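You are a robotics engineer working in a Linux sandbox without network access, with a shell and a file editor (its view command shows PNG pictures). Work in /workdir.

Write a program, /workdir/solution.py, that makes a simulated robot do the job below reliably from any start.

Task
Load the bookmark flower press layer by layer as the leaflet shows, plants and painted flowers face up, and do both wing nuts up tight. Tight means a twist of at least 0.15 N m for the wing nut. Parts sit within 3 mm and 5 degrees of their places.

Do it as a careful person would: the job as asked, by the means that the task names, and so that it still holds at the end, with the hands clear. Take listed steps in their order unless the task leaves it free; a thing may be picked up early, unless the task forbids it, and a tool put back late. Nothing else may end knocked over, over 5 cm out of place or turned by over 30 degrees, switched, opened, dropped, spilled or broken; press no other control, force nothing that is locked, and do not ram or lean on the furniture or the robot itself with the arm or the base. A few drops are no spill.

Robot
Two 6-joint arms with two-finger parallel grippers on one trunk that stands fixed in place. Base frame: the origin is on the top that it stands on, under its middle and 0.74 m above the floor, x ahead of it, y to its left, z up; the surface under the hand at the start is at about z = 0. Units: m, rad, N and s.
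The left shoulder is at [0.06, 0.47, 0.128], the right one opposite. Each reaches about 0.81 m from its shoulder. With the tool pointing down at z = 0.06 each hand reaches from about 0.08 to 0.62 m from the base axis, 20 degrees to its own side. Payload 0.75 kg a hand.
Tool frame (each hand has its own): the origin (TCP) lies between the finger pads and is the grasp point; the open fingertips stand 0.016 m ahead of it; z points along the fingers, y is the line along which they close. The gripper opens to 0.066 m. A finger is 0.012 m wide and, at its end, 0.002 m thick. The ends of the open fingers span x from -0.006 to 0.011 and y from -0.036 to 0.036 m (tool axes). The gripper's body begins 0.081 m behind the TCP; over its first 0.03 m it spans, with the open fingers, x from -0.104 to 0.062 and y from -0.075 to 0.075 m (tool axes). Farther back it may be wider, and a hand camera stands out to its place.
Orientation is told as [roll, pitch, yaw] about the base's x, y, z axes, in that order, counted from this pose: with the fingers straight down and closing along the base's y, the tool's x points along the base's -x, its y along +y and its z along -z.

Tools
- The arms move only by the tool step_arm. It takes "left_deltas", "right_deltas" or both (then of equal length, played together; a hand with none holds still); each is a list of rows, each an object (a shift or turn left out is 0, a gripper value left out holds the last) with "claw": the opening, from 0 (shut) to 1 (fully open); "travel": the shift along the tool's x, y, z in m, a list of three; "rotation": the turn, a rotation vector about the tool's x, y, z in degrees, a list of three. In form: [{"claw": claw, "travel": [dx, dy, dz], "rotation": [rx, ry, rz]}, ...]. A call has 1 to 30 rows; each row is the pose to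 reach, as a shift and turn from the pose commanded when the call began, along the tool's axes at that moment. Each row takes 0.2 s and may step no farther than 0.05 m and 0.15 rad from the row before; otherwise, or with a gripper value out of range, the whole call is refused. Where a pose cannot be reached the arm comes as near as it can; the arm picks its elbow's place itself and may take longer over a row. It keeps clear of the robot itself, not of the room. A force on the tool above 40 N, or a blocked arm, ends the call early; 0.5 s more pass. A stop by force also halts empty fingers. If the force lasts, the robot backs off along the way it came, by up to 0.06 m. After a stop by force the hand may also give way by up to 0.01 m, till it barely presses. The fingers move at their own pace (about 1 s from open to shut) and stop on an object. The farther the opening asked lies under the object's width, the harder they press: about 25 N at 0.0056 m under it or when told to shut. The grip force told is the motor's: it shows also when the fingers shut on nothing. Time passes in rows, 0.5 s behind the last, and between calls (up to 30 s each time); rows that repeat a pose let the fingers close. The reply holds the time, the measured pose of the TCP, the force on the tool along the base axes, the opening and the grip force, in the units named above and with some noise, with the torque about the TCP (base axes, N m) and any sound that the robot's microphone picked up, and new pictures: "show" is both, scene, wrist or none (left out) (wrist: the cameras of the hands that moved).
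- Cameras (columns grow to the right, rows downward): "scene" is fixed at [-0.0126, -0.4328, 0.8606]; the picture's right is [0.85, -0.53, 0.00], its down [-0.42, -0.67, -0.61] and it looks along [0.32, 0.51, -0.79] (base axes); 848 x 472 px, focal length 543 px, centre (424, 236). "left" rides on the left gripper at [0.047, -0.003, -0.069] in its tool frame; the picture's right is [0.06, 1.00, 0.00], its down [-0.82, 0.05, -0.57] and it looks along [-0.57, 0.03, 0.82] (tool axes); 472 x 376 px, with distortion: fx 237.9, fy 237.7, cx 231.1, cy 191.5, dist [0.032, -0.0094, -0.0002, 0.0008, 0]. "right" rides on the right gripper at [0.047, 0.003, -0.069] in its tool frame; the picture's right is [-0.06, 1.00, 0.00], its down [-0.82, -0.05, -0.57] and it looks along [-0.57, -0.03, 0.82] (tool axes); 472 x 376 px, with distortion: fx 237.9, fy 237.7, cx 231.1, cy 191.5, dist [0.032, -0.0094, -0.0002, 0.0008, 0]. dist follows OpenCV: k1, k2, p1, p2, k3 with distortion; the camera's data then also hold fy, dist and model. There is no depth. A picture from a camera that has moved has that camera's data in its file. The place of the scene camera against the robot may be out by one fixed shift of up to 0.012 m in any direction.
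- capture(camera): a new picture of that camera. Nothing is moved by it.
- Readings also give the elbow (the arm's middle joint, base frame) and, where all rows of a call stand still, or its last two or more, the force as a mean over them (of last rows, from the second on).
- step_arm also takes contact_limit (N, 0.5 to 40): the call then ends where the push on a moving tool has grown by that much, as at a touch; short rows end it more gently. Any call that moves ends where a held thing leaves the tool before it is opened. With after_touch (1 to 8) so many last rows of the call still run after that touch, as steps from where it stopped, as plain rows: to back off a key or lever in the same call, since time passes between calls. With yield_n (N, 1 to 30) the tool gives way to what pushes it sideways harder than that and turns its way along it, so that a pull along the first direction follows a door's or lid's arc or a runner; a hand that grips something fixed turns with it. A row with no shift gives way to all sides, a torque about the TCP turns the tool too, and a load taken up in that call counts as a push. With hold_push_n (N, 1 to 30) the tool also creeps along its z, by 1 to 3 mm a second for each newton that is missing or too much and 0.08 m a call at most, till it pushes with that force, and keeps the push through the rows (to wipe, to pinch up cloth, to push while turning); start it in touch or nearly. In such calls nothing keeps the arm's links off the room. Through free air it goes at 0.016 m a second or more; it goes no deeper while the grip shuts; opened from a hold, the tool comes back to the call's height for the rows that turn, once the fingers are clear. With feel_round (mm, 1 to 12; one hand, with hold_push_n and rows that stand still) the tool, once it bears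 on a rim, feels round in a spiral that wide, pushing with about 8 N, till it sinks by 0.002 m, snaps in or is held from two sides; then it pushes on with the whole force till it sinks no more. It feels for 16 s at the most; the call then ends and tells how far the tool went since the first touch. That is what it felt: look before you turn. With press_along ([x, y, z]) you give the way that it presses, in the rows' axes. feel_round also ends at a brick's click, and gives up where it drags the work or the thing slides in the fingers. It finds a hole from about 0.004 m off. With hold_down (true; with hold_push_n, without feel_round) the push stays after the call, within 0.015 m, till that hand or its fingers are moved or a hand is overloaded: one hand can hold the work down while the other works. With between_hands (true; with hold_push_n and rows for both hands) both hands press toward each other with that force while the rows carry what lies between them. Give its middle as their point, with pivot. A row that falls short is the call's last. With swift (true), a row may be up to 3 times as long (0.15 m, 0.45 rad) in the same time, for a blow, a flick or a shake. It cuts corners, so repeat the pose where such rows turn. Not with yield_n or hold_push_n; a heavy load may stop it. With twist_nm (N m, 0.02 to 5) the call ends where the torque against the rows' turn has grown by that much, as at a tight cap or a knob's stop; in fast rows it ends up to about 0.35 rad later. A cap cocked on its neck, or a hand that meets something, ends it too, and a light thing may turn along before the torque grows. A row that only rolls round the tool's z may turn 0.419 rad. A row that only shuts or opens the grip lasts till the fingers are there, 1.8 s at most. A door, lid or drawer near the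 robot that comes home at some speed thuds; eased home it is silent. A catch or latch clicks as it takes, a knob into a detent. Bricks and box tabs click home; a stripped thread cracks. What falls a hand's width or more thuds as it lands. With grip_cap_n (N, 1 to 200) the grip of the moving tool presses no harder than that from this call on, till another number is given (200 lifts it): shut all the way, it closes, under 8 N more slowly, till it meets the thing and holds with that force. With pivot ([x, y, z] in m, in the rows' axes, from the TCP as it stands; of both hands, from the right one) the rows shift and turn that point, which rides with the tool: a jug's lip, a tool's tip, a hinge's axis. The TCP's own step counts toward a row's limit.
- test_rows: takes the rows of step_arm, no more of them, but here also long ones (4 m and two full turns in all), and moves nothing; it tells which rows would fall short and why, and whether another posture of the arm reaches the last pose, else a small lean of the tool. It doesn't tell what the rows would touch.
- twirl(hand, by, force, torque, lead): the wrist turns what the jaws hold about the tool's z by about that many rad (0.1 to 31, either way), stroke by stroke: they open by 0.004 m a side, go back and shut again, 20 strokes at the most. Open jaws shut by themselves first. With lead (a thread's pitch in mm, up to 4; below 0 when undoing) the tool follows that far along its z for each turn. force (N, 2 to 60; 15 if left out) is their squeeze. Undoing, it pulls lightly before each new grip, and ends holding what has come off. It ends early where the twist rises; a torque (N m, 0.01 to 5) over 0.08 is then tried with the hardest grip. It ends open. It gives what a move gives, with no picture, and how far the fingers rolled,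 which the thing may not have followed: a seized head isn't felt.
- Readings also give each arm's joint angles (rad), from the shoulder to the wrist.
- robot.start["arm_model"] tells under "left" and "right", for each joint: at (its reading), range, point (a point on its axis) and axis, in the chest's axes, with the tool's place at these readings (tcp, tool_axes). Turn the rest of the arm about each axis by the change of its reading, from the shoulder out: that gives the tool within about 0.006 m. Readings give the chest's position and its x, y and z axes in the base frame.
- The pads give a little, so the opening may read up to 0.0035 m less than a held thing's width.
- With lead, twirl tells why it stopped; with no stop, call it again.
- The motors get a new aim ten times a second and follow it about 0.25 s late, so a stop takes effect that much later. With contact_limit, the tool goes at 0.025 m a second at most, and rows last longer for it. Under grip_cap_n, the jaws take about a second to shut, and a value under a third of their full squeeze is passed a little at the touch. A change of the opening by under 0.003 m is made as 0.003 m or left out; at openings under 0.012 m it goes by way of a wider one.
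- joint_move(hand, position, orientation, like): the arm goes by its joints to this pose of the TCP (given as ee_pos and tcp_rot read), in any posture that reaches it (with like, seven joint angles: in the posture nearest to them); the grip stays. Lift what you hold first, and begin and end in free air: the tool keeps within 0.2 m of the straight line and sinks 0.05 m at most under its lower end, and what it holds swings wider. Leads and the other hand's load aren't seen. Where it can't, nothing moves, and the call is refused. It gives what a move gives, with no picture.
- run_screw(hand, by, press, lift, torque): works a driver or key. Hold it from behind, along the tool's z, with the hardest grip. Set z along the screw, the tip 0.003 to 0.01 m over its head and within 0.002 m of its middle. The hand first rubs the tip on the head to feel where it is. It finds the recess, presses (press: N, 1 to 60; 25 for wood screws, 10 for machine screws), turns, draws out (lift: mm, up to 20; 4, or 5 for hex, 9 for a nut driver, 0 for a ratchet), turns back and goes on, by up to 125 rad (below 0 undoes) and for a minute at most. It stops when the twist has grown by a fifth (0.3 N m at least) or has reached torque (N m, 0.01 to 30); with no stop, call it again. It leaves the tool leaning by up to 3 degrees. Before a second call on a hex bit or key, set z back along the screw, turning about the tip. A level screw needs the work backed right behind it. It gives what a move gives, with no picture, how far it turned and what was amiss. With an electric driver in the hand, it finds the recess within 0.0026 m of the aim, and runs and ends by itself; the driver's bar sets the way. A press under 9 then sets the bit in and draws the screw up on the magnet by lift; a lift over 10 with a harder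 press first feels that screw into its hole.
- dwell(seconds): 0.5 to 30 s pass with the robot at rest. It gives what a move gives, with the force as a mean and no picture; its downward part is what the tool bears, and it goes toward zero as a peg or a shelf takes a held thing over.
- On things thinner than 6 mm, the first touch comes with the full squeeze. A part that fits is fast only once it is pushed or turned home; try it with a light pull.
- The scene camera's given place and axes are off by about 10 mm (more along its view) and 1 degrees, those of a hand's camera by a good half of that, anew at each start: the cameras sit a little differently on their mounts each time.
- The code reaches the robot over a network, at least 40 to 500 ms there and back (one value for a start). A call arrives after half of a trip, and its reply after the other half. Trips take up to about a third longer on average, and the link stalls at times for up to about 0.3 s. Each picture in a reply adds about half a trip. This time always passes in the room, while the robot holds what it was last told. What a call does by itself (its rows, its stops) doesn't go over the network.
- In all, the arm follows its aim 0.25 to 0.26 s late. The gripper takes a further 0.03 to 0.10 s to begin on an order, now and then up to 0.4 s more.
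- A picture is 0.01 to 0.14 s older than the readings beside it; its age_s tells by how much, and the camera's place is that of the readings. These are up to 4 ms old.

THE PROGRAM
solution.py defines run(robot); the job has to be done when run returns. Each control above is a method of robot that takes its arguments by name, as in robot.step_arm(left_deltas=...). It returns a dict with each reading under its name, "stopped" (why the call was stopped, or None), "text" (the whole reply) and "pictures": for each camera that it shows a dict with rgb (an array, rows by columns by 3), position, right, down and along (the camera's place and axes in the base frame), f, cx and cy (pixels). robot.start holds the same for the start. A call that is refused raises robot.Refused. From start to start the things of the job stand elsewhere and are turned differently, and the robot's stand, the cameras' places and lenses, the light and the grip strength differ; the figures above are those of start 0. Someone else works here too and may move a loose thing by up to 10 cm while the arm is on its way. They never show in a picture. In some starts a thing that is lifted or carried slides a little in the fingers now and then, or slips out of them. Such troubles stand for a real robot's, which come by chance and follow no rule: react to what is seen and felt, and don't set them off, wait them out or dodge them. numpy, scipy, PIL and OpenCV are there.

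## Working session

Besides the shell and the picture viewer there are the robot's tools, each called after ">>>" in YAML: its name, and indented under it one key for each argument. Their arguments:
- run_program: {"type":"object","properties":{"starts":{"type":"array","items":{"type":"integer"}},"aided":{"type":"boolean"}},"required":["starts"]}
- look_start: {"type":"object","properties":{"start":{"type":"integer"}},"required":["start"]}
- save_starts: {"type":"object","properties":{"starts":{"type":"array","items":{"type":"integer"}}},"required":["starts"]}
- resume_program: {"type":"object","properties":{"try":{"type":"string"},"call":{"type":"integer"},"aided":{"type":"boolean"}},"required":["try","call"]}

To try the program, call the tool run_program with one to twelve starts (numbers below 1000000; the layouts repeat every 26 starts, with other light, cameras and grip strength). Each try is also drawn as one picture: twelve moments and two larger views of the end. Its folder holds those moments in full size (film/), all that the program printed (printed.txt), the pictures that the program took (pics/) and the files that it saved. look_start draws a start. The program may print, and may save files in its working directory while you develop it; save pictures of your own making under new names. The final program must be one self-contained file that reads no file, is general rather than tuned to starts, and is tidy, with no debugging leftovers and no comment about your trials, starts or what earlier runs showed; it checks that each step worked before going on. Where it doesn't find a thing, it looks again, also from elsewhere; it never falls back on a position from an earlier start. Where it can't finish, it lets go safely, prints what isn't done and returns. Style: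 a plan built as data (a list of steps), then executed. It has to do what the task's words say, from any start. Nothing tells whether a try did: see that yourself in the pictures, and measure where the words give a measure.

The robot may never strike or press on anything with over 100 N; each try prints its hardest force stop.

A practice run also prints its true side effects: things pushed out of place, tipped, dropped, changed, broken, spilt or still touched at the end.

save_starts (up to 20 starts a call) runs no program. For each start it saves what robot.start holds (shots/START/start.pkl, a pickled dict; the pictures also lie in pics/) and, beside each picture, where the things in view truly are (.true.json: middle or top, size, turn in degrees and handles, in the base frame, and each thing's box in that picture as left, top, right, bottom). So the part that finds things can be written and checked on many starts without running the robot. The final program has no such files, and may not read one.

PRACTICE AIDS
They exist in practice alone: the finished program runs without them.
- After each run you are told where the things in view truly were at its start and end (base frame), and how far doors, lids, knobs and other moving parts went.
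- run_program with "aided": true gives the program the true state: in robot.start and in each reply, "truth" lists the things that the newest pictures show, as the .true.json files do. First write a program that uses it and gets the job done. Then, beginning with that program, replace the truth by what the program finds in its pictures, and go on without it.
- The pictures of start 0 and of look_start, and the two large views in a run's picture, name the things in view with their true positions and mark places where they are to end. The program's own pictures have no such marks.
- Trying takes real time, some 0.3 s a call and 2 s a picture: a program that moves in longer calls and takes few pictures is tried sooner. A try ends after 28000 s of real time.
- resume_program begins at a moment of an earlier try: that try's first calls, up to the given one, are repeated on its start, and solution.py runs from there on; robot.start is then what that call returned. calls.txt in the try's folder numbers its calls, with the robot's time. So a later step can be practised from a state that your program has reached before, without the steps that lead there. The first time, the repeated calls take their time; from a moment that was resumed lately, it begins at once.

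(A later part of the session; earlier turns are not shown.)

```bash
cd /workdir; cat src/h_arm.py
```

```text
# ---------------------------------------------------------------- the arms

class Trouble(Exception):
    """A step did not work out; the message says how."""


TRAVEL_HEIGHT = 0.108


def tool_at(origin, heading, lean=0.0):
    """A tool pose with the fingers down and its camera looking toward heading; lean tips the fingers that way."""
    return frame(turn([0, 0, heading]) @ turn([0, -lean, 0]) @ TOOL_DOWN, origin)


class Arm:
    """One arm, moved in the mat's frame.

    Every picture of the grid refines a filter over the arm's place against the mat, the offsets of its
    joints and the seat of its camera, so that the readings give the true pose between pictures.
    """

    DRAG = np.array([0.003, 0.012, 0.005, 0.002, 0.003, 0.004])
    SCATTER = np.array([0.001, 0.002, 0.0015, 0.0025, 0.003, 0.002])
    SAG = np.array([0.0, -0.017, -0.007, 0.0, 0.0, 0.0])

    def __init__(self, rig, hand):
        start = rig.robot.start
        self.rig, self.hand = rig, hand
        self.side = 1 if hand == 'left' else -1
        self.chain = Chain(start['arm_model'][hand], frame(np.array(start['chest axes']).T, start['chest position']))
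        self.place = np.eye(4)
        self.offsets = np.zeros(6)
        self.mount = None
        self.cover = None
        self.sag = self.SAG.copy()
        self.read(start)
        pose, _, axes = self.chain.links(self.joints)
        self.clockwise = np.sign(axes[5] @ pose[:3, 2])
        self.aim = self.joints + self.sag
        self.looked_from = self.joints

    def read(self, reply):
        self.told = frame(Rotation.from_euler('xyz', reply[self.hand + '_tcp_rot']).as_matrix() @ TOOL_DOWN,
                          reply[self.hand + '_ee_pos'])
        rough = np.array(reply[self.hand + '_joint angles'])[Chain.JOINTS]
        fine = self.chain.solve(self.told, rough)
        self.joints = fine if fine is not None and np.abs(fine - rough).max() < 0.012 else rough
        self.gap = reply[self.hand + '_finger_gap']
        self.force = np.array(reply[self.hand + '_contact_force'])
        self.twist = -float(self.told[:3, 2] @ reply[self.hand + '_torque'])

    def pose_at(self, joints):
        return self.place @ self.chain.forward(joints + self.offsets)

    @property
    def pose(self):
        return self.pose_at(self.joints)

    def joints_for(self, target, near=None):
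        """The readings at which the tool truly is at target; None where it can't be."""
        local = inverse(self.place) @ target
        if near is None:
            out = local[:2, 3] - self.chain.points[0, :2]
            swing = np.arctan2(out[1], out[0]) * self.chain.axes[0, 2]
            near = np.array([swing, 0.2, 1.5, 0.0, 1.4, 0.0])
        joints = self.chain.solve(local, near + self.offsets)
        return None if joints is None else joints - self.offsets

    def slack(self, target):
        """How far (rad) the joints stay from their ends and from a stretched elbow at target."""
        joints = self.joints_for(target)
        if joints is None:
            return -1.0
        joints[5] = wrap(joints[5])
        room = np.minimum(joints - self.chain.limits[:, 0], self.chain.limits[:, 1] - joints)
        return float(min(room.min(), joints[2] - 0.35, joints[4] - 0.25, 1.9 - abs(joints[3])))

    def hull(self, target, gap):
        """Points over the fingers, the gripper and the forearm with the tool at target."""
        points = apply(target, np.vstack([finger_points(gap), BODY]))
        joints = self.joints_for(target)
        if joints is None:
            return points
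        elbow, wrist = apply(self.place, self.chain.links(joints + self.offsets)[1][[2, 4]])
        forearm = np.linspace(elbow, wrist, 10)[:, None] + 0.035 * np.vstack([np.eye(3), -np.eye(3)])
        return np.vstack([points, forearm.reshape(-1, 3)])

    # ------------------------------------------------------------ seeing

    def picture(self, reply=None):
        if reply is None:
            reply = self.rig.call('capture', camera=self.hand)
        return View(reply['pictures'][self.hand])

    def calibrate(self, view):
        """Seats the camera by the fingertips and the arm by the mat; tells whether both were made out."""
        mount, mount_cover, share = fit_mount([(view, self.gap)], inverse(self.told) @ view.told)
        if share < 0.7:
            return False
        hide_fingers(view, mount, self.gap)
        camera = Grid(view).first_fix(self.told @ mount)
        if camera is None:
            return False
        place = camera @ inverse(self.told @ mount)
        self.mount = mount
        self.place = flat_frame(0, 0, 0, yaw_of(place))
        self.place[:2, 3] = camera[:2, 3] - (self.place @ self.told @ mount)[:2, 3]
        self.cover = np.diag(np.square([0.03, 0.03, 0.002, 0.005, 0.005, 0.06,
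                                        0.025, 0.015, 0.015, 0.035, 0.03, 0.05] + [0.0] * 6))
        self.cover[12:, 12:] = mount_cover
        self._absorb(camera, np.diag(np.square([0.002] * 3 + [0.005] * 3)))
        return True

    def _changed(self, change):
        return nudged(self.place, change[:6]), self.offsets + change[6:12], nudged(self.mount, change[12:])

    def _camera(self):
        """Where the filter puts the camera, and how that depends on the filter's state."""
        camera = self.pose @ self.mount
        columns = []
        for change in 1e-5 * np.eye(18):
            place, offsets, mount = self._changed(change)
            columns.append(difference(place @ self.chain.forward(self.joints + offsets) @ mount, camera) / 1e-5)
        return camera, np.array(columns).T

    def _absorb(self, seen, noise):
        cover = self.cover
        change = np.zeros(18)
        for _ in range(3):
            camera, slope = self._camera()
            gain = cover @ slope.T @ np.linalg.inv(slope @ cover @ slope.T + noise)
            step = gain @ (difference(seen, camera) + slope @ change) - change
            self.place, self.offsets, self.mount = self._changed(step)
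            change += step
        self.cover = (np.eye(18) - gain @ slope) @ cover

    def look(self, reply=None):
        """A new picture, with the camera's true pose."""
        view = self.picture(reply)
        hide_fingers(view, self.mount, self.gap)
        drift = 0.0004 + 0.001 * min(np.abs(self.joints - self.looked_from).max(), 1.0)
        self.looked_from = self.joints
        self.cover[6:12, 6:12] += drift ** 2 * np.eye(6)
        guess, slope = self._camera()
        doubt = slope @ self.cover @ slope.T
        seen, cover, count = Grid(view).locate(guess, 2 * np.sqrt(np.diag(doubt)) + ([0.003] * 3 + [0.012] * 3))
        noise = 0.5 * cover + np.diag(np.square([0.0001] * 3 + [0.0005] * 3))
        surprise = difference(seen, guess)
        odd = surprise @ np.linalg.solve(doubt + noise, surprise)
        view.on_grid = count >= 150 and np.linalg.norm(surprise[:3]) < 0.022
        if view.on_grid:
            if odd > 30:
                self.cover[6:12, 6:12] += drift ** 2 * min(odd / 6, 100) * np.eye(6)
            self._absorb(seen, noise)
        view.pose = self.pose @ self.mount
        view.tool = self.pose
        trace('look', self.hand, 'n', count, 'surprise', surprise * 1e3, 'odd %.0f' % odd, 'tool', view.tool[:3, 3] * 1e3, view=view)
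        return view

    # ------------------------------------------------------------ moving

    def send(self, aims, claw=None, show=False, **options):
        """Plays rows of joint aims; raises Trouble where the arm is stopped or falls short."""
        reply = None
        for first in range(0, len(aims), 30):
            origin = inverse(self.chain.forward(self.aim))
            rows = []
            for aim in aims[first:first + 30]:
                step = origin @ self.chain.forward(aim)
                rows.append({'travel': step[:3, 3].tolist(), 'rotation': np.degrees(turn_of(step)).tolist()})
                if claw is not None:
                    rows[-1]['claw'] = float(np.clip(claw / FULL_GAP, 0.0, 1.0))
            last = first + 30 >= len(aims)
            reply = self.rig.call('step_arm', show='wrist' if show and last else 'none',
                                  **{self.hand + '_deltas': rows}, **options)
            self.aim = np.array(aims[first:first + 30][-1])
            trace_joints(self, rows)
            short = [key for key in reply if 'out of reach' in key]
            if reply['stopped'] or short:
                self.aim = self.joints.copy()
                raise Trouble(f"the {self.hand} arm stopped: {reply['stopped'] or reply[short[0]]}")
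        return reply

    def path(self, targets, pace):
        """Readings along straight lines through the targets, a row apart."""
        joints, pose, rows = self.joints, self.pose, []
        for target in targets:
            goal = self.joints_for(target)
            if goal is not None:
                goal[5] = wrap(goal[5])
            if goal is None or abs(goal[5]) > self.chain.limits[5, 1] - 0.02:
                raise Trouble(f'the {self.hand} arm cannot reach {np.round(target[:3, 3], 3)}')
            swept = [self.pose_at(joints + (goal - joints) * k / 8) for k in range(9)]
            turned = max(np.linalg.norm(difference(a, b)[3:]) for a, b in zip(swept, swept[1:])) * 8
            count = int(np.ceil(max(np.linalg.norm(target[:3, 3] - pose[:3, 3]) / pace, turned / 0.115, 1)))
            for share in np.arange(1, count + 1) / count:
                between = joints + (goal - joints) * share
                on_line = frame(self.pose_at(between)[:3, :3], pose[:3, 3] + (target - pose)[:3, 3] * share)
                exact = self.joints_for(on_line, between)
                rows.append(between if exact is None else exact)
            joints, pose = goal, target
        return rows

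    def follow(self, rows, hold=1, **options):
        """Leads the joints through these readings, with their friction made up for."""
        before, aims = self.joints, []
        reached, lead = before, np.clip(self.aim - before - self.sag, -self.DRAG, self.DRAG)
        way = np.zeros(6)
        for joints in rows:
            moving = np.abs(joints - reached) > 0.5 * self.SCATTER
            way = np.where(moving, np.sign(joints - reached), way)
            lead = np.where(moving, way * self.DRAG, lead)
            reached = np.where(moving, joints, reached)
            aims.append(reached + self.sag + lead)
        reply = self.send(aims + aims[-1:] * hold, **options)
        slid = (self.joints - before) * way > 2 * self.SCATTER
        self.sag += 0.4 * slid * np.clip(self.aim - self.joints - lead - self.sag, -0.01, 0.01)
        return reply

    def go(self, *targets, pace=0.035, **options):
        return self.follow(self.path(targets, pace), **options)

    def rise(self, height, **options):
        """Lifts the tool straight up till its point is at this height."""
        if self.pose[2, 3] < height - 0.004:
            return self.go(shifted(self.pose, [0, 0, height - self.pose[2, 3]]), **options)

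    def over_to(self, target, look=True, **options):
        """Goes to a pose by way of free air, and looks there."""
        height = max(TRAVEL_HEIGHT, min(target[2, 3], self.pose[2, 3]))
        stops = [shifted(pose, [0, 0, height - pose[2, 3]]) for pose in (self.pose, target) if pose[2, 3] < height - 0.004]
        if np.linalg.norm((target - self.pose)[:2, 3]) < 0.015 and np.linalg.norm(difference(target, self.pose)[3:]) < 0.2:
            stops = []
        return (self.go_and_look if look else self.go)(*stops, target, **options)

    def go_and_look(self, *targets, **options):
        return self.look(self.go(*targets, show=True, hold=2, **options))

    def grip(self, gap, **options):
        return self.send([self.aim] * 3, claw=gap, **options)

    @property
    def roll(self):
        """The last joint's angle, counted clockwise as seen from behind the tool."""
        return self.clockwise * self.joints[5]

    def roll_to(self, roll, pace, hold=2, **options):
        """Turns the last joint alone."""
        goal = np.r_[self.aim[:5], self.clockwise * roll]
        rows = np.linspace(self.aim, goal, int(np.ceil(abs(goal[5] - self.aim[5]) / pace)) + 1)[1:]
        return self.send(list(rows) + [goal] * hold, **options)

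    def swivel(self, angle, about, pace, **options):
        """Turns the tool clockwise round an axis that lies this far along its x."""
        axis, aims = self.pose @ frame(None, (about, 0, 0)), []
        for step in np.linspace(0, angle, int(np.ceil(abs(angle) / pace)) + 1)[1:]:
            near = self.joints + np.r_[np.zeros(5), self.clockwise * step]
            joints = self.joints_for(axis @ flat_frame(0, 0, 0, step) @ frame(None, (-about, 0, 0)), near)
            aims.append(self.aim + (near if joints is None else joints) - self.joints)
        return self.send(aims + aims[-1:], **options)

    def bear_down(self, lead):
        """Aims the shoulder this far (rad) beyond where it would balance, so that the tool presses lightly."""
        self.send([np.r_[self.aim[0], self.joints[1] + self.sag[1] + lead, self.aim[2:]]])

    def sunk(self, joints, points, height):
        """The joints with the shoulder alone turned till the points are at this mean height."""
        joints = joints.copy()
        for _ in range(2):
            here, lower = (apply(self.pose_at(joints + [0, step, 0, 0, 0, 0]), points)[:, 2].mean() for step in (0, 1e-3))
            joints[1] += 1e-3 * (height - here) / (lower - here)
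        return joints

    def misfit(self, joints, target, points, limits, above):
        """The errors of points riding with the tool, and of its lean and height, each over its limit."""
        wanted = apply(target, points)
        height = apply(self.pose_at(joints), points)[:, 2].mean() - wanted[:, 2].mean()
        if above:
            joints = self.sunk(joints, points, wanted[:, 2].mean())
        pose = self.pose_at(joints)
        errors = (apply(pose, points) - wanted) / [limits[0], limits[0], limits[1]]
        return errors, np.r_[difference(pose, target)[3:] / limits[2], (height - above) / (0.55 * above) if above else 0]

    def dip(self, points, height):
        """Lowers the points to a height by the shoulder alone, so that no other joint can slip them aside."""
        for extra in (0.0, 0.001, 0.002):
            start = self.joints
            goal = self.sunk(start, points, height - extra)
            self.follow([start + (goal - start) * share for share in (0.25, 0.5, 0.75, 1.0)])
            if apply(self.pose, points)[:, 2].mean() < height + 0.0008:
                return

    def settle(self, target, points=((0, 0, TIP),), limits=(0.0006, 0.0015, 0.03), above=0.0, tries=24):
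        """Nudges the sticky joints till the points are within the limits (sideways, in height, lean).

        With above, the tool stays about that far over the target, placed so that a dip will bring it there.
        """
        boost, asked = np.zeros(6), np.zeros(6)
        for attempt in range(tries + 1):
            errors, lean = self.misfit(self.joints, target, points, limits, above)
            worst = max(np.linalg.norm(errors[:, :2], axis=1).max(), np.abs(errors[:, 2]).max(), np.abs(lean).max())
            near = worst <= 1.0 + 0.07 * max(0, attempt - 6)
            if near or attempt == tries:
                trace('settle', attempt, 'worst %.2f' % worst)
                return near
            error = np.r_[errors.ravel(), lean]
            slope = np.array([np.concatenate(self.misfit(self.joints + step, target, points, limits, above), None)
                              - error for step in 1e-5 * np.eye(6)]).T / 1e-5
            best, change = np.inf, None
            for chosen in map(np.array, itertools.product((False, True), repeat=6)):
                if chosen.any():
                    step = np.linalg.lstsq(slope[:, chosen], -error, rcond=None)[0]
                    cost = np.sum((error + slope[:, chosen] @ step) ** 2)
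                    cost += np.sum((slope * self.SCATTER)[:, chosen] ** 2)
                    if cost < best:
                        best, change = cost, np.zeros(6)
                        change[chosen] = step
            way, before = np.sign(change), self.joints
            boost = np.where(way == asked, np.minimum(boost, 0.012), 0.0)
            aim = np.where(way == 0, self.aim, before + change + self.sag + way * (self.DRAG + boost))
            self.send([(self.aim + aim) / 2, aim])
            moved = (self.joints - before) * way
            boost = np.where(moved < 0.4 * np.abs(change), boost + 0.8 * self.SCATTER + 0.3 * np.abs(change), 0.0)
            asked = way
            slid = moved > self.SCATTER
            self.sag += 0.3 * slid * np.clip(self.aim - self.joints - way * self.DRAG - self.sag, -0.01, 0.01)

    def reset_to(self, told):
        """Goes by the joints to a pose as the readings give it, after which the aim is known exactly."""
        angles = Rotation.from_matrix(told[:3, :3] @ TOOL_DOWN).as_euler('xyz')
        like = np.insert(self.chain.solve(told, self.joints), 2, 0.0)
        self.rig.call('joint_move', hand=self.hand, position=told[:3, 3].tolist(), orientation=angles.tolist(),
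                      like=like.tolist())
        aim = self.chain.solve(told, self.joints)
        self.aim = self.joints + self.sag if aim is None else aim


class Rig:
    """The robot with both its arms."""

    def __init__(self, robot):
        self.robot = robot
        self.arms = {hand: Arm(self, hand) for hand in ('left', 'right')}

    def call(self, control, **arguments):
        try:
            reply = getattr(self.robot, control)(**arguments)
        except self.robot.Refused as refusal:
            raise Trouble(f'{control} was refused: {refusal}') from refusal
        for arm in self.arms.values():
            if arm.hand + '_ee_pos' in reply:
                arm.read(reply)
        record(control, arguments, reply)
        return reply
```

```bash
cd /workdir; cat src/m_job.py
```

```text
# ---------------------------------------------------------------- the workplace

class Grasp:
    """A way to take a part: by which arm, with the tool where, and how wide the fingers open and close."""

    def __init__(self, arm, tool, part_pose, width, opening, cost=0.0):
        self.arm, self.tool, self.width, self.opening, self.cost = arm, tool, width, opening, cost
        self.held = inverse(tool) @ part_pose


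class Bench:
    """What is known of the things on the table, and looking for them."""

    FIRST_LOOKS = [((0.24, 0.27, 0.22), -0.3), ((0.3, 0.24, 0.25), -0.4), ((0.24, 0.33, 0.2), -0.15)]
    SEARCH_LOOKS = [((-0.04, 0.13, 0.17), -1.57, -0.1), ((-0.13, 0.27, 0.22), 0.0, -0.3),
                    ((-0.19, 0.12, 0.2), -1.57, -0.35), ((-0.17, 0.1, 0.2), 0.0, -0.3),
                    ((-0.01, 0.33, 0.2), -1.57, -0.2), ((0.05, 0.12, 0.2), -1.57, -0.3),
                    ((-0.17, 0.3, 0.2), -1.57, -0.3), ((-0.02, 0.24, 0.22), 0.0, -0.3)]

    def __init__(self, robot):
        self.rig = Rig(robot)
        self.arms = list(self.rig.arms.values())
        self.parts = []
        self.press = None
        self.stack = []
        self.washers = set()
        self.nuts = {}
        self.busy = set()
        self.carried = None

    @property
    def stack_top(self):
        return BASE_TOP + sum(SHAPES[kind].height for kind in self.stack)

    @property
    def top_layer(self):
        return self.stack[-1] if self.stack else 'base'

    def bolt(self, end):
        """The tip of the bolt at the left (1) or right (-1) end of the press."""
        return apply(self.press, [end * HOLE_SPAN / 2, 0, BOLT_TOP - BASE_TOP])

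    def calibrate(self):
        for arm in sorted(self.arms, key=lambda a: -a.side * a.told[1, 3]):
            for (x, y, z), lean in self.FIRST_LOOKS:
                arm.reset_to(tool_at((x, y * arm.side, z), 0.0, lean))
                reply = self.rig.call('capture', camera=arm.hand)
                if arm.calibrate(arm.picture(reply)):
                    self.note(arm.look(reply))
                    break
            else:
                raise Trouble(f'the {arm.hand} camera does not make out the mat')

    # ------------------------------------------------------------ sharing the space

    def rest(self, arm):
        arm.over_to(tool_at((-0.08, 0.36 * arm.side, 0.19), 0.0), look=False)
        self.busy.discard(arm)

    def use(self, arm):
        """Sends the other arm out of the way."""
        for other in self.arms:
            if other is not arm and (other in self.busy or abs(other.pose[1, 3]) < 0.33):
                self.rest(other)
        self.busy.add(arm)

    def blocks(self, arm, without=None):
        """The things to keep clear of."""
        blocks = [LEAFLET, Block(arm.place, (-0.047, -0.047, 0), (0.047, 0.047, 0.06)),
                  Block(arm.place, (-0.022, -0.022, 0), (0.022, 0.022, 1.0))]
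        if self.press is not None and without != 'press':
            blocks.append(Block(self.press, (*-BASE.half, -BASE_TOP), (*BASE.half, self.stack_top - BASE_TOP)))
            blocks += [Block(frame(None, self.bolt(end)), (-0.017, -0.017, -BOLT_TOP), (0.017, 0.017, 0.01))
                       for end in (-1, 1)]
        return blocks + [Block(part.pose, *part.shape.box) for part in self.parts if part is not without]

    def clearance(self, arm, tool, gap, without=None):
        points = arm.hull(tool, gap)
        return min(block.distance(points) for block in self.blocks(arm, without))

    def strain(self, arm, tool, gap, without=None):
        """What it costs to have the tool at a pose: nothing in easy reach and in the clear, endless if impossible."""
        slack = arm.slack(tool)
        if slack < 0.08:
            return np.inf
        room = min(self.clearance(arm, tool, gap, without), apply(tool, BODY)[:, 2].min() - RAIL_TOP)
        return 3 * max(0.0, 0.4 - slack) + 150 * max(0.0, 0.005 - room) if room > 0.001 else np.inf

    # ------------------------------------------------------------ keeping track of things

    def loose(self, part):
        """Whether a sighting is of a loose part on the table, not of the press or the leaflet."""
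        place = part.pose[:3, 3]
        if LEAFLET.distance(place[None]) < 0.005 or np.linalg.norm(place - part.view.pose[:3, 3]) > 0.42:
            return False
        if self.press is None:
            return True
        sight = np.linspace(place, part.view.pose[:3, 3], 60)
        press = Block(self.press, (*-BASE.half, -BASE_TOP), (*BASE.half, self.stack_top - BASE_TOP + 0.003))
        return press.distance(sight) > 0

    def note(self, view, kind=None):
        """Takes in the parts that a picture shows, in place of what was known of those spots."""
        finders = {'washer': [find_washers], 'wing nut': [find_nuts]}.get(kind, [find_slabs, find_washers])
        seen = [part for finder in finders for part in finder(view)]
        if self.press is None:
            self.press = next(find_presses(view, self.top_layer, self.stack_top), None)
        seen = [part for part in seen if self.loose(part)]
        self.parts = seen + [old for old in self.parts if self.loose(old) and
                             all(np.linalg.norm((old.middle - new.middle)[:2]) > 0.015 for new in seen)]
        trace('noted', [(p.kind, np.round(p.pose[:3, 3] * 1e3).tolist()) for p in seen])
        return seen

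    def search(self, found, what):
        """Looks round with both hands till found() holds."""
        for (x, y, z), heading, lean in self.SEARCH_LOOKS:
            for arm in sorted(self.arms, key=lambda a: a not in self.busy):
                target = tool_at((x, y * arm.side, z), heading * arm.side, lean)
                if found():
                    return
                if arm.slack(target) > 0.1 and self.clearance(arm, target, FULL_GAP) > 0.01:
                    self.use(arm)
                    self.note(arm.over_to(target, claw=FULL_GAP), what)
        if not found():
            raise Trouble(f'no {what} is to be seen')

    def known(self, kind):
        self.search(lambda: any(part.kind == kind for part in self.parts), kind)
        return [part for part in self.parts if part.kind == kind]

    def find_press(self):
        self.search(lambda: self.press is not None, 'press')

    def see_press(self, view):
        """Measures the press anew by its top layer and its bolts; tells whether it was made out."""
        view = view.copy()
        for nut in self.nuts.values():
            NUT.hide(view, self.press @ nut)
        shape = THREADED_BOARD if self.washers else SHAPES[self.top_layer]
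        known = shifted(self.press, [0, 0, self.stack_top - BASE_TOP])
        top, top_share, _ = fit_outline([view], shape, known, ON_MAT * [0.5, 0.5, 1, 1, 1, 0.4], (8, 4, 2))
        if top_share < 0.6:
            wider = fit_outline([view], shape, known, ON_MAT, (24, 16, 8, 4, 2))
            top, top_share = max((top, top_share), wider[:2], key=lambda fit: fit[1])
        guess = flat_frame(*top[:2, 3], BASE_TOP, yaw_of(top))
        press, share, cover = fit_outline([view], Bolts(self.stack_top, self.washers), guess,
                                          ON_MAT * [0.12, 0.12, 1, 1, 1, 0.12], (3, 2, 1.5, 1.5))
        trace('press', top[:2, 3] * 1e3, '%.2f' % top_share, press[:2, 3] * 1e3, '%.2f %.2f' % (np.degrees(yaw_of(press)), share), np.sqrt(np.diag(cover))[[0, 1, 5]] * 1e3)
        if top_share < 0.4 or (share < 0.4 and not self.nuts):
            return False
        self.press = press if share >= 0.4 else guess
        return True

    def look_at_press(self, end=0):
        """A picture of the press from nearby, in which it is made out; searches where it has gone."""
        for attempt in range(6):
            self.find_press()
            sides = [end] if end else [-1, 1]
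            looks = [(arm, tool_at(self.press[:3, 3] * [1, 1, 0] + [0, 0.045 * side, 0.14 + 0.01 * attempt],
                                   -side * heading, -0.15))
                     for side in sides for arm in self.arms for heading in ((1.57, 0.8), (0.8, 0.0))[attempt % 2]]
            arm, tool = min(looks, key=lambda look: self.strain(*look, FULL_GAP) + 0.1 * (look[0] not in self.busy))
            self.use(arm)
            view = arm.over_to(tool, claw=FULL_GAP)
            if self.see_press(view):
                return view
            if attempt % 2:
                self.press = None
                self.note(view)
        raise Trouble('the press is not to be made out')


# ---------------------------------------------------------------- layers and washers

class Loader(Bench):
    """Puts the flat parts over the bolts."""

    GRIP = {STRIP: 12, BOARD: 25, WASHER: 12}
    ENTRY = 0.0045

    def seat(self, arm, shape, end, bottom):
        """The pose of a flat part over the bolts, with its underside at this height."""
        if shape is not WASHER:
            return shifted(self.press, [0, 0, bottom + shape.height - BASE_TOP]) @ flat_frame(0, 0, 0, (arm.side > 0) * np.pi)
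        return flat_frame(*self.bolt(end)[:2], bottom + shape.height, -arm.side * np.pi / 4)

    def grasps(self, part, end):
        """The ways to take a flat part that let an arm both fetch it and put it over the bolts."""
        shape = part.shape
        if shape is WASHER:
            level = frame(turn(np.cross([0, 0, 1.0], part.pose[:3, 2])), part.pose[:3, 3])
            ways = [(level @ flat_frame(0, 0, 0, yaw), 0.0, 0.1 * abs(yaw)) for yaw in np.radians([0, 30, -30, 60, -60, 90, -90])]
            depth, opening = 0.005, 0.032
        else:
            offsets = (0.062, 0.075, 0.03) if shape is STRIP else (0.045, 0.062, 0.03, 0.08)
            ways = [(part.pose @ flat_frame(0, 0, 0, yaw), offset, 0.15 * rank)
                    for yaw in (0, np.pi) for rank, offset in enumerate(offsets)]
            depth, opening = 0.009, FULL_GAP
        view = part.view.copy()
        shape.hide(view, part.pose, 2)
        for (pose, offset, cost), lean, arm in itertools.product(ways, (0.0, 0.2, 0.35), self.arms):
            tool = pose @ tool_at((-offset, 0, -depth), 0.0, lean) @ frame(None, (-0.003, 0, -TIP))
            tips = apply(tool, finger_points(opening, [0]))
            tool = shifted(tool, [0, 0, max(0.0, 0.0008 - headroom(tips))])
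            grasp = Grasp(arm, tool, pose, 2 * shape.half[1], opening)
            low, high = (self.seat(arm, shape, end, z) @ inverse(grasp.held) for z in (self.stack_top, 0.1))
            swing = abs(wrap(yaw_of(low) - yaw_of(tool)))
            cost += lean + 0.1 * (arm not in self.busy) + max(0.0, swing - 1.2)
            cost += 8 * cluttered(view, np.c_[tips[:, :2], np.full(len(tips), pose[2, 3] - 0.003)])
            yield cost, grasp, (tool, shifted(tool, [0, 0, 0.08]), low, high)

    def best_grasp(self, part, options):
        """The cheapest of the options whose poses are in easy reach and clear of other things."""
        best = None
        for cost, grasp, poses in sorted(options, key=lambda option: option[0]):
            if best is not None and cost >= best.cost:
                break
            slack = 1.0
            for pose in poses:
                slack = min(slack, grasp.arm.slack(pose)) if slack > 0.08 else slack
            room = self.clearance(grasp.arm, grasp.tool, grasp.opening, part) if slack > 0.08 else 0.0
            grasp.cost = cost + 3 * max(0.0, 0.4 - slack) + 150 * max(0.0, 0.005 - room)
            if room > 0.001 and (best is None or grasp.cost < best.cost):
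                best = grasp
        return best

    def go_over(self, kind, end):
        """Brings a hand over a part of this kind, checks that it is still there, and gives the grasp for it."""
        for _ in range(8):
            choices = [(self.best_grasp(part, self.grasps(part, end)), part) for part in self.known(kind)]
            choices = [choice for choice in choices if choice[0] is not None]
            if not choices:
                raise Trouble(f'the {kind} lies where no hand can take it')
            grasp, part = min(choices, key=lambda c: c[0].cost - end * c[1].pose[1, 3])
            arm = grasp.arm
            self.use(arm)
            self.parts.remove(part)
            view = arm.over_to(shifted(grasp.tool, [0, 0, 0.08]), claw=grasp.opening)
            seen = [new for new in self.note(view, kind)
                    if new.kind == kind and np.linalg.norm((new.pose - part.pose)[:3, 3]) < 0.012]
            grasp = seen and self.best_grasp(seen[0], [o for o in self.grasps(seen[0], end) if o[1].arm is arm])
            if not grasp:
                continue
            pose = grasp.tool @ grasp.held
            closer = arm.over_to(shifted(grasp.tool, [0, 0, 0.024]))
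            if fit_outline([closer], part.shape, pose, ON_MAT, (5, 2))[1] > 0.5:
                pose, _ = fit_lying([view, closer], part.shape, pose)
                grasp.tool = pose @ inverse(grasp.held)
                trace('grasp', kind, arm.hand, pose[:3, 3] * 1e3, np.degrees(yaw_of(pose)), 'held', grasp.held[:3, 3] * 1e3, 'cost %.2f' % grasp.cost)
                self.parts.remove(seen[0])
                return grasp
        raise Trouble(f'the {kind} is not where it was seen')

    def close_on(self, grasp, force):
        """Lowers the open fingers round a part and shuts them."""
        arm, pose = grasp.arm, grasp.tool @ grasp.held
        tips = finger_points(grasp.opening, [0])[[1, 7]]
        arm.settle(shifted(grasp.tool, [0, 0, 0.02]), tips, (0.0015, 0.004, 0.04))
        arm.go(shifted(grasp.tool, [0, 0, 0.001]), pace=0.006)
        arm.settle(grasp.tool, tips, (0.001, 0.0008, 0.04), tries=6)
        if (apply(arm.pose, tips) - apply(grasp.tool, tips))[:, 2].mean() > 0.0025:
            raise Trouble('the fingers do not get down round the part')
        arm.grip(0.0, grip_cap_n=force)
        trace('gripped', arm.gap, 'off', difference(arm.pose, grasp.tool) * 1e3)
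        grasp.held = inverse(arm.pose) @ pose
        if abs(arm.gap - grasp.width + 0.001) > 0.0035:
            raise Trouble('the fingers did not close on the part')

    def see_held(self, grasp, shape, view):
        """Measures anew how a part sits in the fingers, since it may have slid."""
        if grasp.arm.gap < grasp.width - 0.005:
            raise Trouble('the part has slipped out of the fingers')
        spread = np.array([0.004, 0.001, 0.005, 0.03, 0.06, 0.02])
        pose, share, _ = fit_outline([view], shape, view.tool @ grasp.held, spread, (8, 4, 2, 1.5), view.tool)
        for slide, pitch in itertools.product((0, -0.007, 0.007), (0.12, -0.12, 0.26, -0.26, 0)):
            if share < 0.7:
                guess = view.tool @ frame(turn([0, pitch, 0]), (slide, 0, 0.002)) @ grasp.held
                fit = fit_outline([view], shape, guess, 2 * spread, axes=view.tool)
                pose, share = (fit[0], fit[1]) if fit[1] > share else (pose, share)
        held = inverse(view.tool) @ pose
        trace('held', difference(held, grasp.held) * 1e3, '%.2f' % share)
        if share < 0.5:
            raise Trouble('the part in the fingers is not to be made out')
        moved = np.abs(apply(held, shape.holes) - apply(grasp.held, shape.holes)).max()
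        grasp.held = held
        return moved

    def thread(self, grasp, shape, end):
        """Lowers a held part till the bolts are in its holes."""
        arm = grasp.arm

        def tool(bottom):
            return self.seat(arm, shape, end, bottom) @ inverse(grasp.held)

        for attempt in range(6):
            aside = [0, 0, 0.03] if shape is WASHER else [-0.06, 0, 0.012]
            view = arm.over_to(shifted(tool(BOLT_TOP + 0.01), aside))
            self.see_held(grasp, shape, view)
            shape.hide(view, view.tool @ grasp.held)
            if not self.see_press(view):
                raise Trouble('the press is not where it was')
            arm.go(shifted(tool(BOLT_TOP + 0.01), [0, 0, aside[2]]))
            self.see_held(grasp, shape, arm.go_and_look(tool(BOLT_TOP + 0.007), pace=0.008))
            for _ in range(3):
                mouths = apply(grasp.held, shape.mouths())
                arm.settle(tool(BOLT_TOP - 0.001), mouths, (0.0005, 0.0015, 0.035), above=0.005)
                if self.see_held(grasp, shape, arm.look()) < 0.0006:
                    break
            arm.dip(mouths, BOLT_TOP - self.ENTRY)
            self.see_held(grasp, shape, arm.look())
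            mouths = apply(arm.pose @ grasp.held, shape.mouths())
            trace('entry', (mouths - apply(self.seat(arm, shape, end, BOLT_TOP), shape.mouths())).ravel() * 1e3, arm.force)
            if mouths[:, 2].max() < BOLT_TOP - 0.0018:
                return
            arm.rise(arm.pose[2, 3] + 0.012, pace=0.004)
        raise Trouble('the holes do not go over the bolts')

    def lower(self, grasp, shape, end):
        """Slides a part down the bolts till the fingers all but touch the stack, and lets it go."""
        arm = grasp.arm
        entered = self.seat(arm, shape, end, BOLT_TOP) @ inverse(grasp.held)
        lowest = min(apply(entered, finger_points(grasp.width, [0]))[:, 2].min(), BOLT_TOP)
        final = shifted(entered, [0, 0, self.stack_top + 0.0015 - lowest])
        way = arm.pose[2, 3] - final[2, 3]
        for left in np.linspace(way, 0, int(np.ceil(way / 0.013)) + 1)[1:]:
            arm.go(shifted(final, [0, 0, left]), pace=0.003)
            trace('lower', difference(arm.pose, final) * 1e3, arm.force)
        arm.grip(grasp.opening)

    def put_back(self, grasp):
        """Lays a held part down where it was taken from."""
        grasp.arm.over_to(shifted(grasp.tool, [0, 0, 0.02]), look=False)
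        grasp.arm.go(shifted(grasp.tool, [0, 0, 0.001]), pace=0.004)

    def lies_in_place(self, view, kind, end):
        """Whether a picture shows the part flat on the stack, round the bolts."""
        shape = SHAPES[kind]
        wanted = self.seat(self.arms[0], shape, end, self.stack_top)
        pose, share, _ = fit_outline([view], shape, wanted, ON_MAT * [0.1, 0.1, 1, 1, 1, 0.1], (4, 3, 2, 1.5))
        errors = apply(pose, shape.holes) - apply(wanted, shape.holes)
        trace('in place?', errors.ravel() * 1e3, '%.2f' % share, shape is WASHER or slab_kind(view, pose))
        return share > 0.45 and np.abs(errors).max() < 0.0035 and (shape is WASHER or slab_kind(view, pose) == kind)

    def lay(self, kind, end=0):
        """Puts a layer over both bolts, or a washer over the bolt at this end."""
        shape = SHAPES[kind]
        self.find_press()
        grasp = self.go_over(kind, end)
        arm = grasp.arm
        self.close_on(grasp, self.GRIP[shape])
        self.carried = grasp
        self.see_held(grasp, shape, arm.go_and_look(shifted(arm.pose, [0, 0, 0.025]), pace=0.008))
        self.thread(grasp, shape, end)
        self.carried = None
        self.lower(grasp, shape, end)
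        view = arm.go_and_look(shifted(arm.pose, [0, 0, TRAVEL_HEIGHT - arm.pose[2, 3]]), pace=0.015)
        if not self.lies_in_place(view, kind, end):
            raise Trouble(f'the {kind} does not lie in its place')
        self.count_in(kind, end)
        self.see_press(view)

    def count_in(self, kind, end):
        if kind == 'washer':
            self.washers.add(end)
        else:
            self.stack.append(kind)
```

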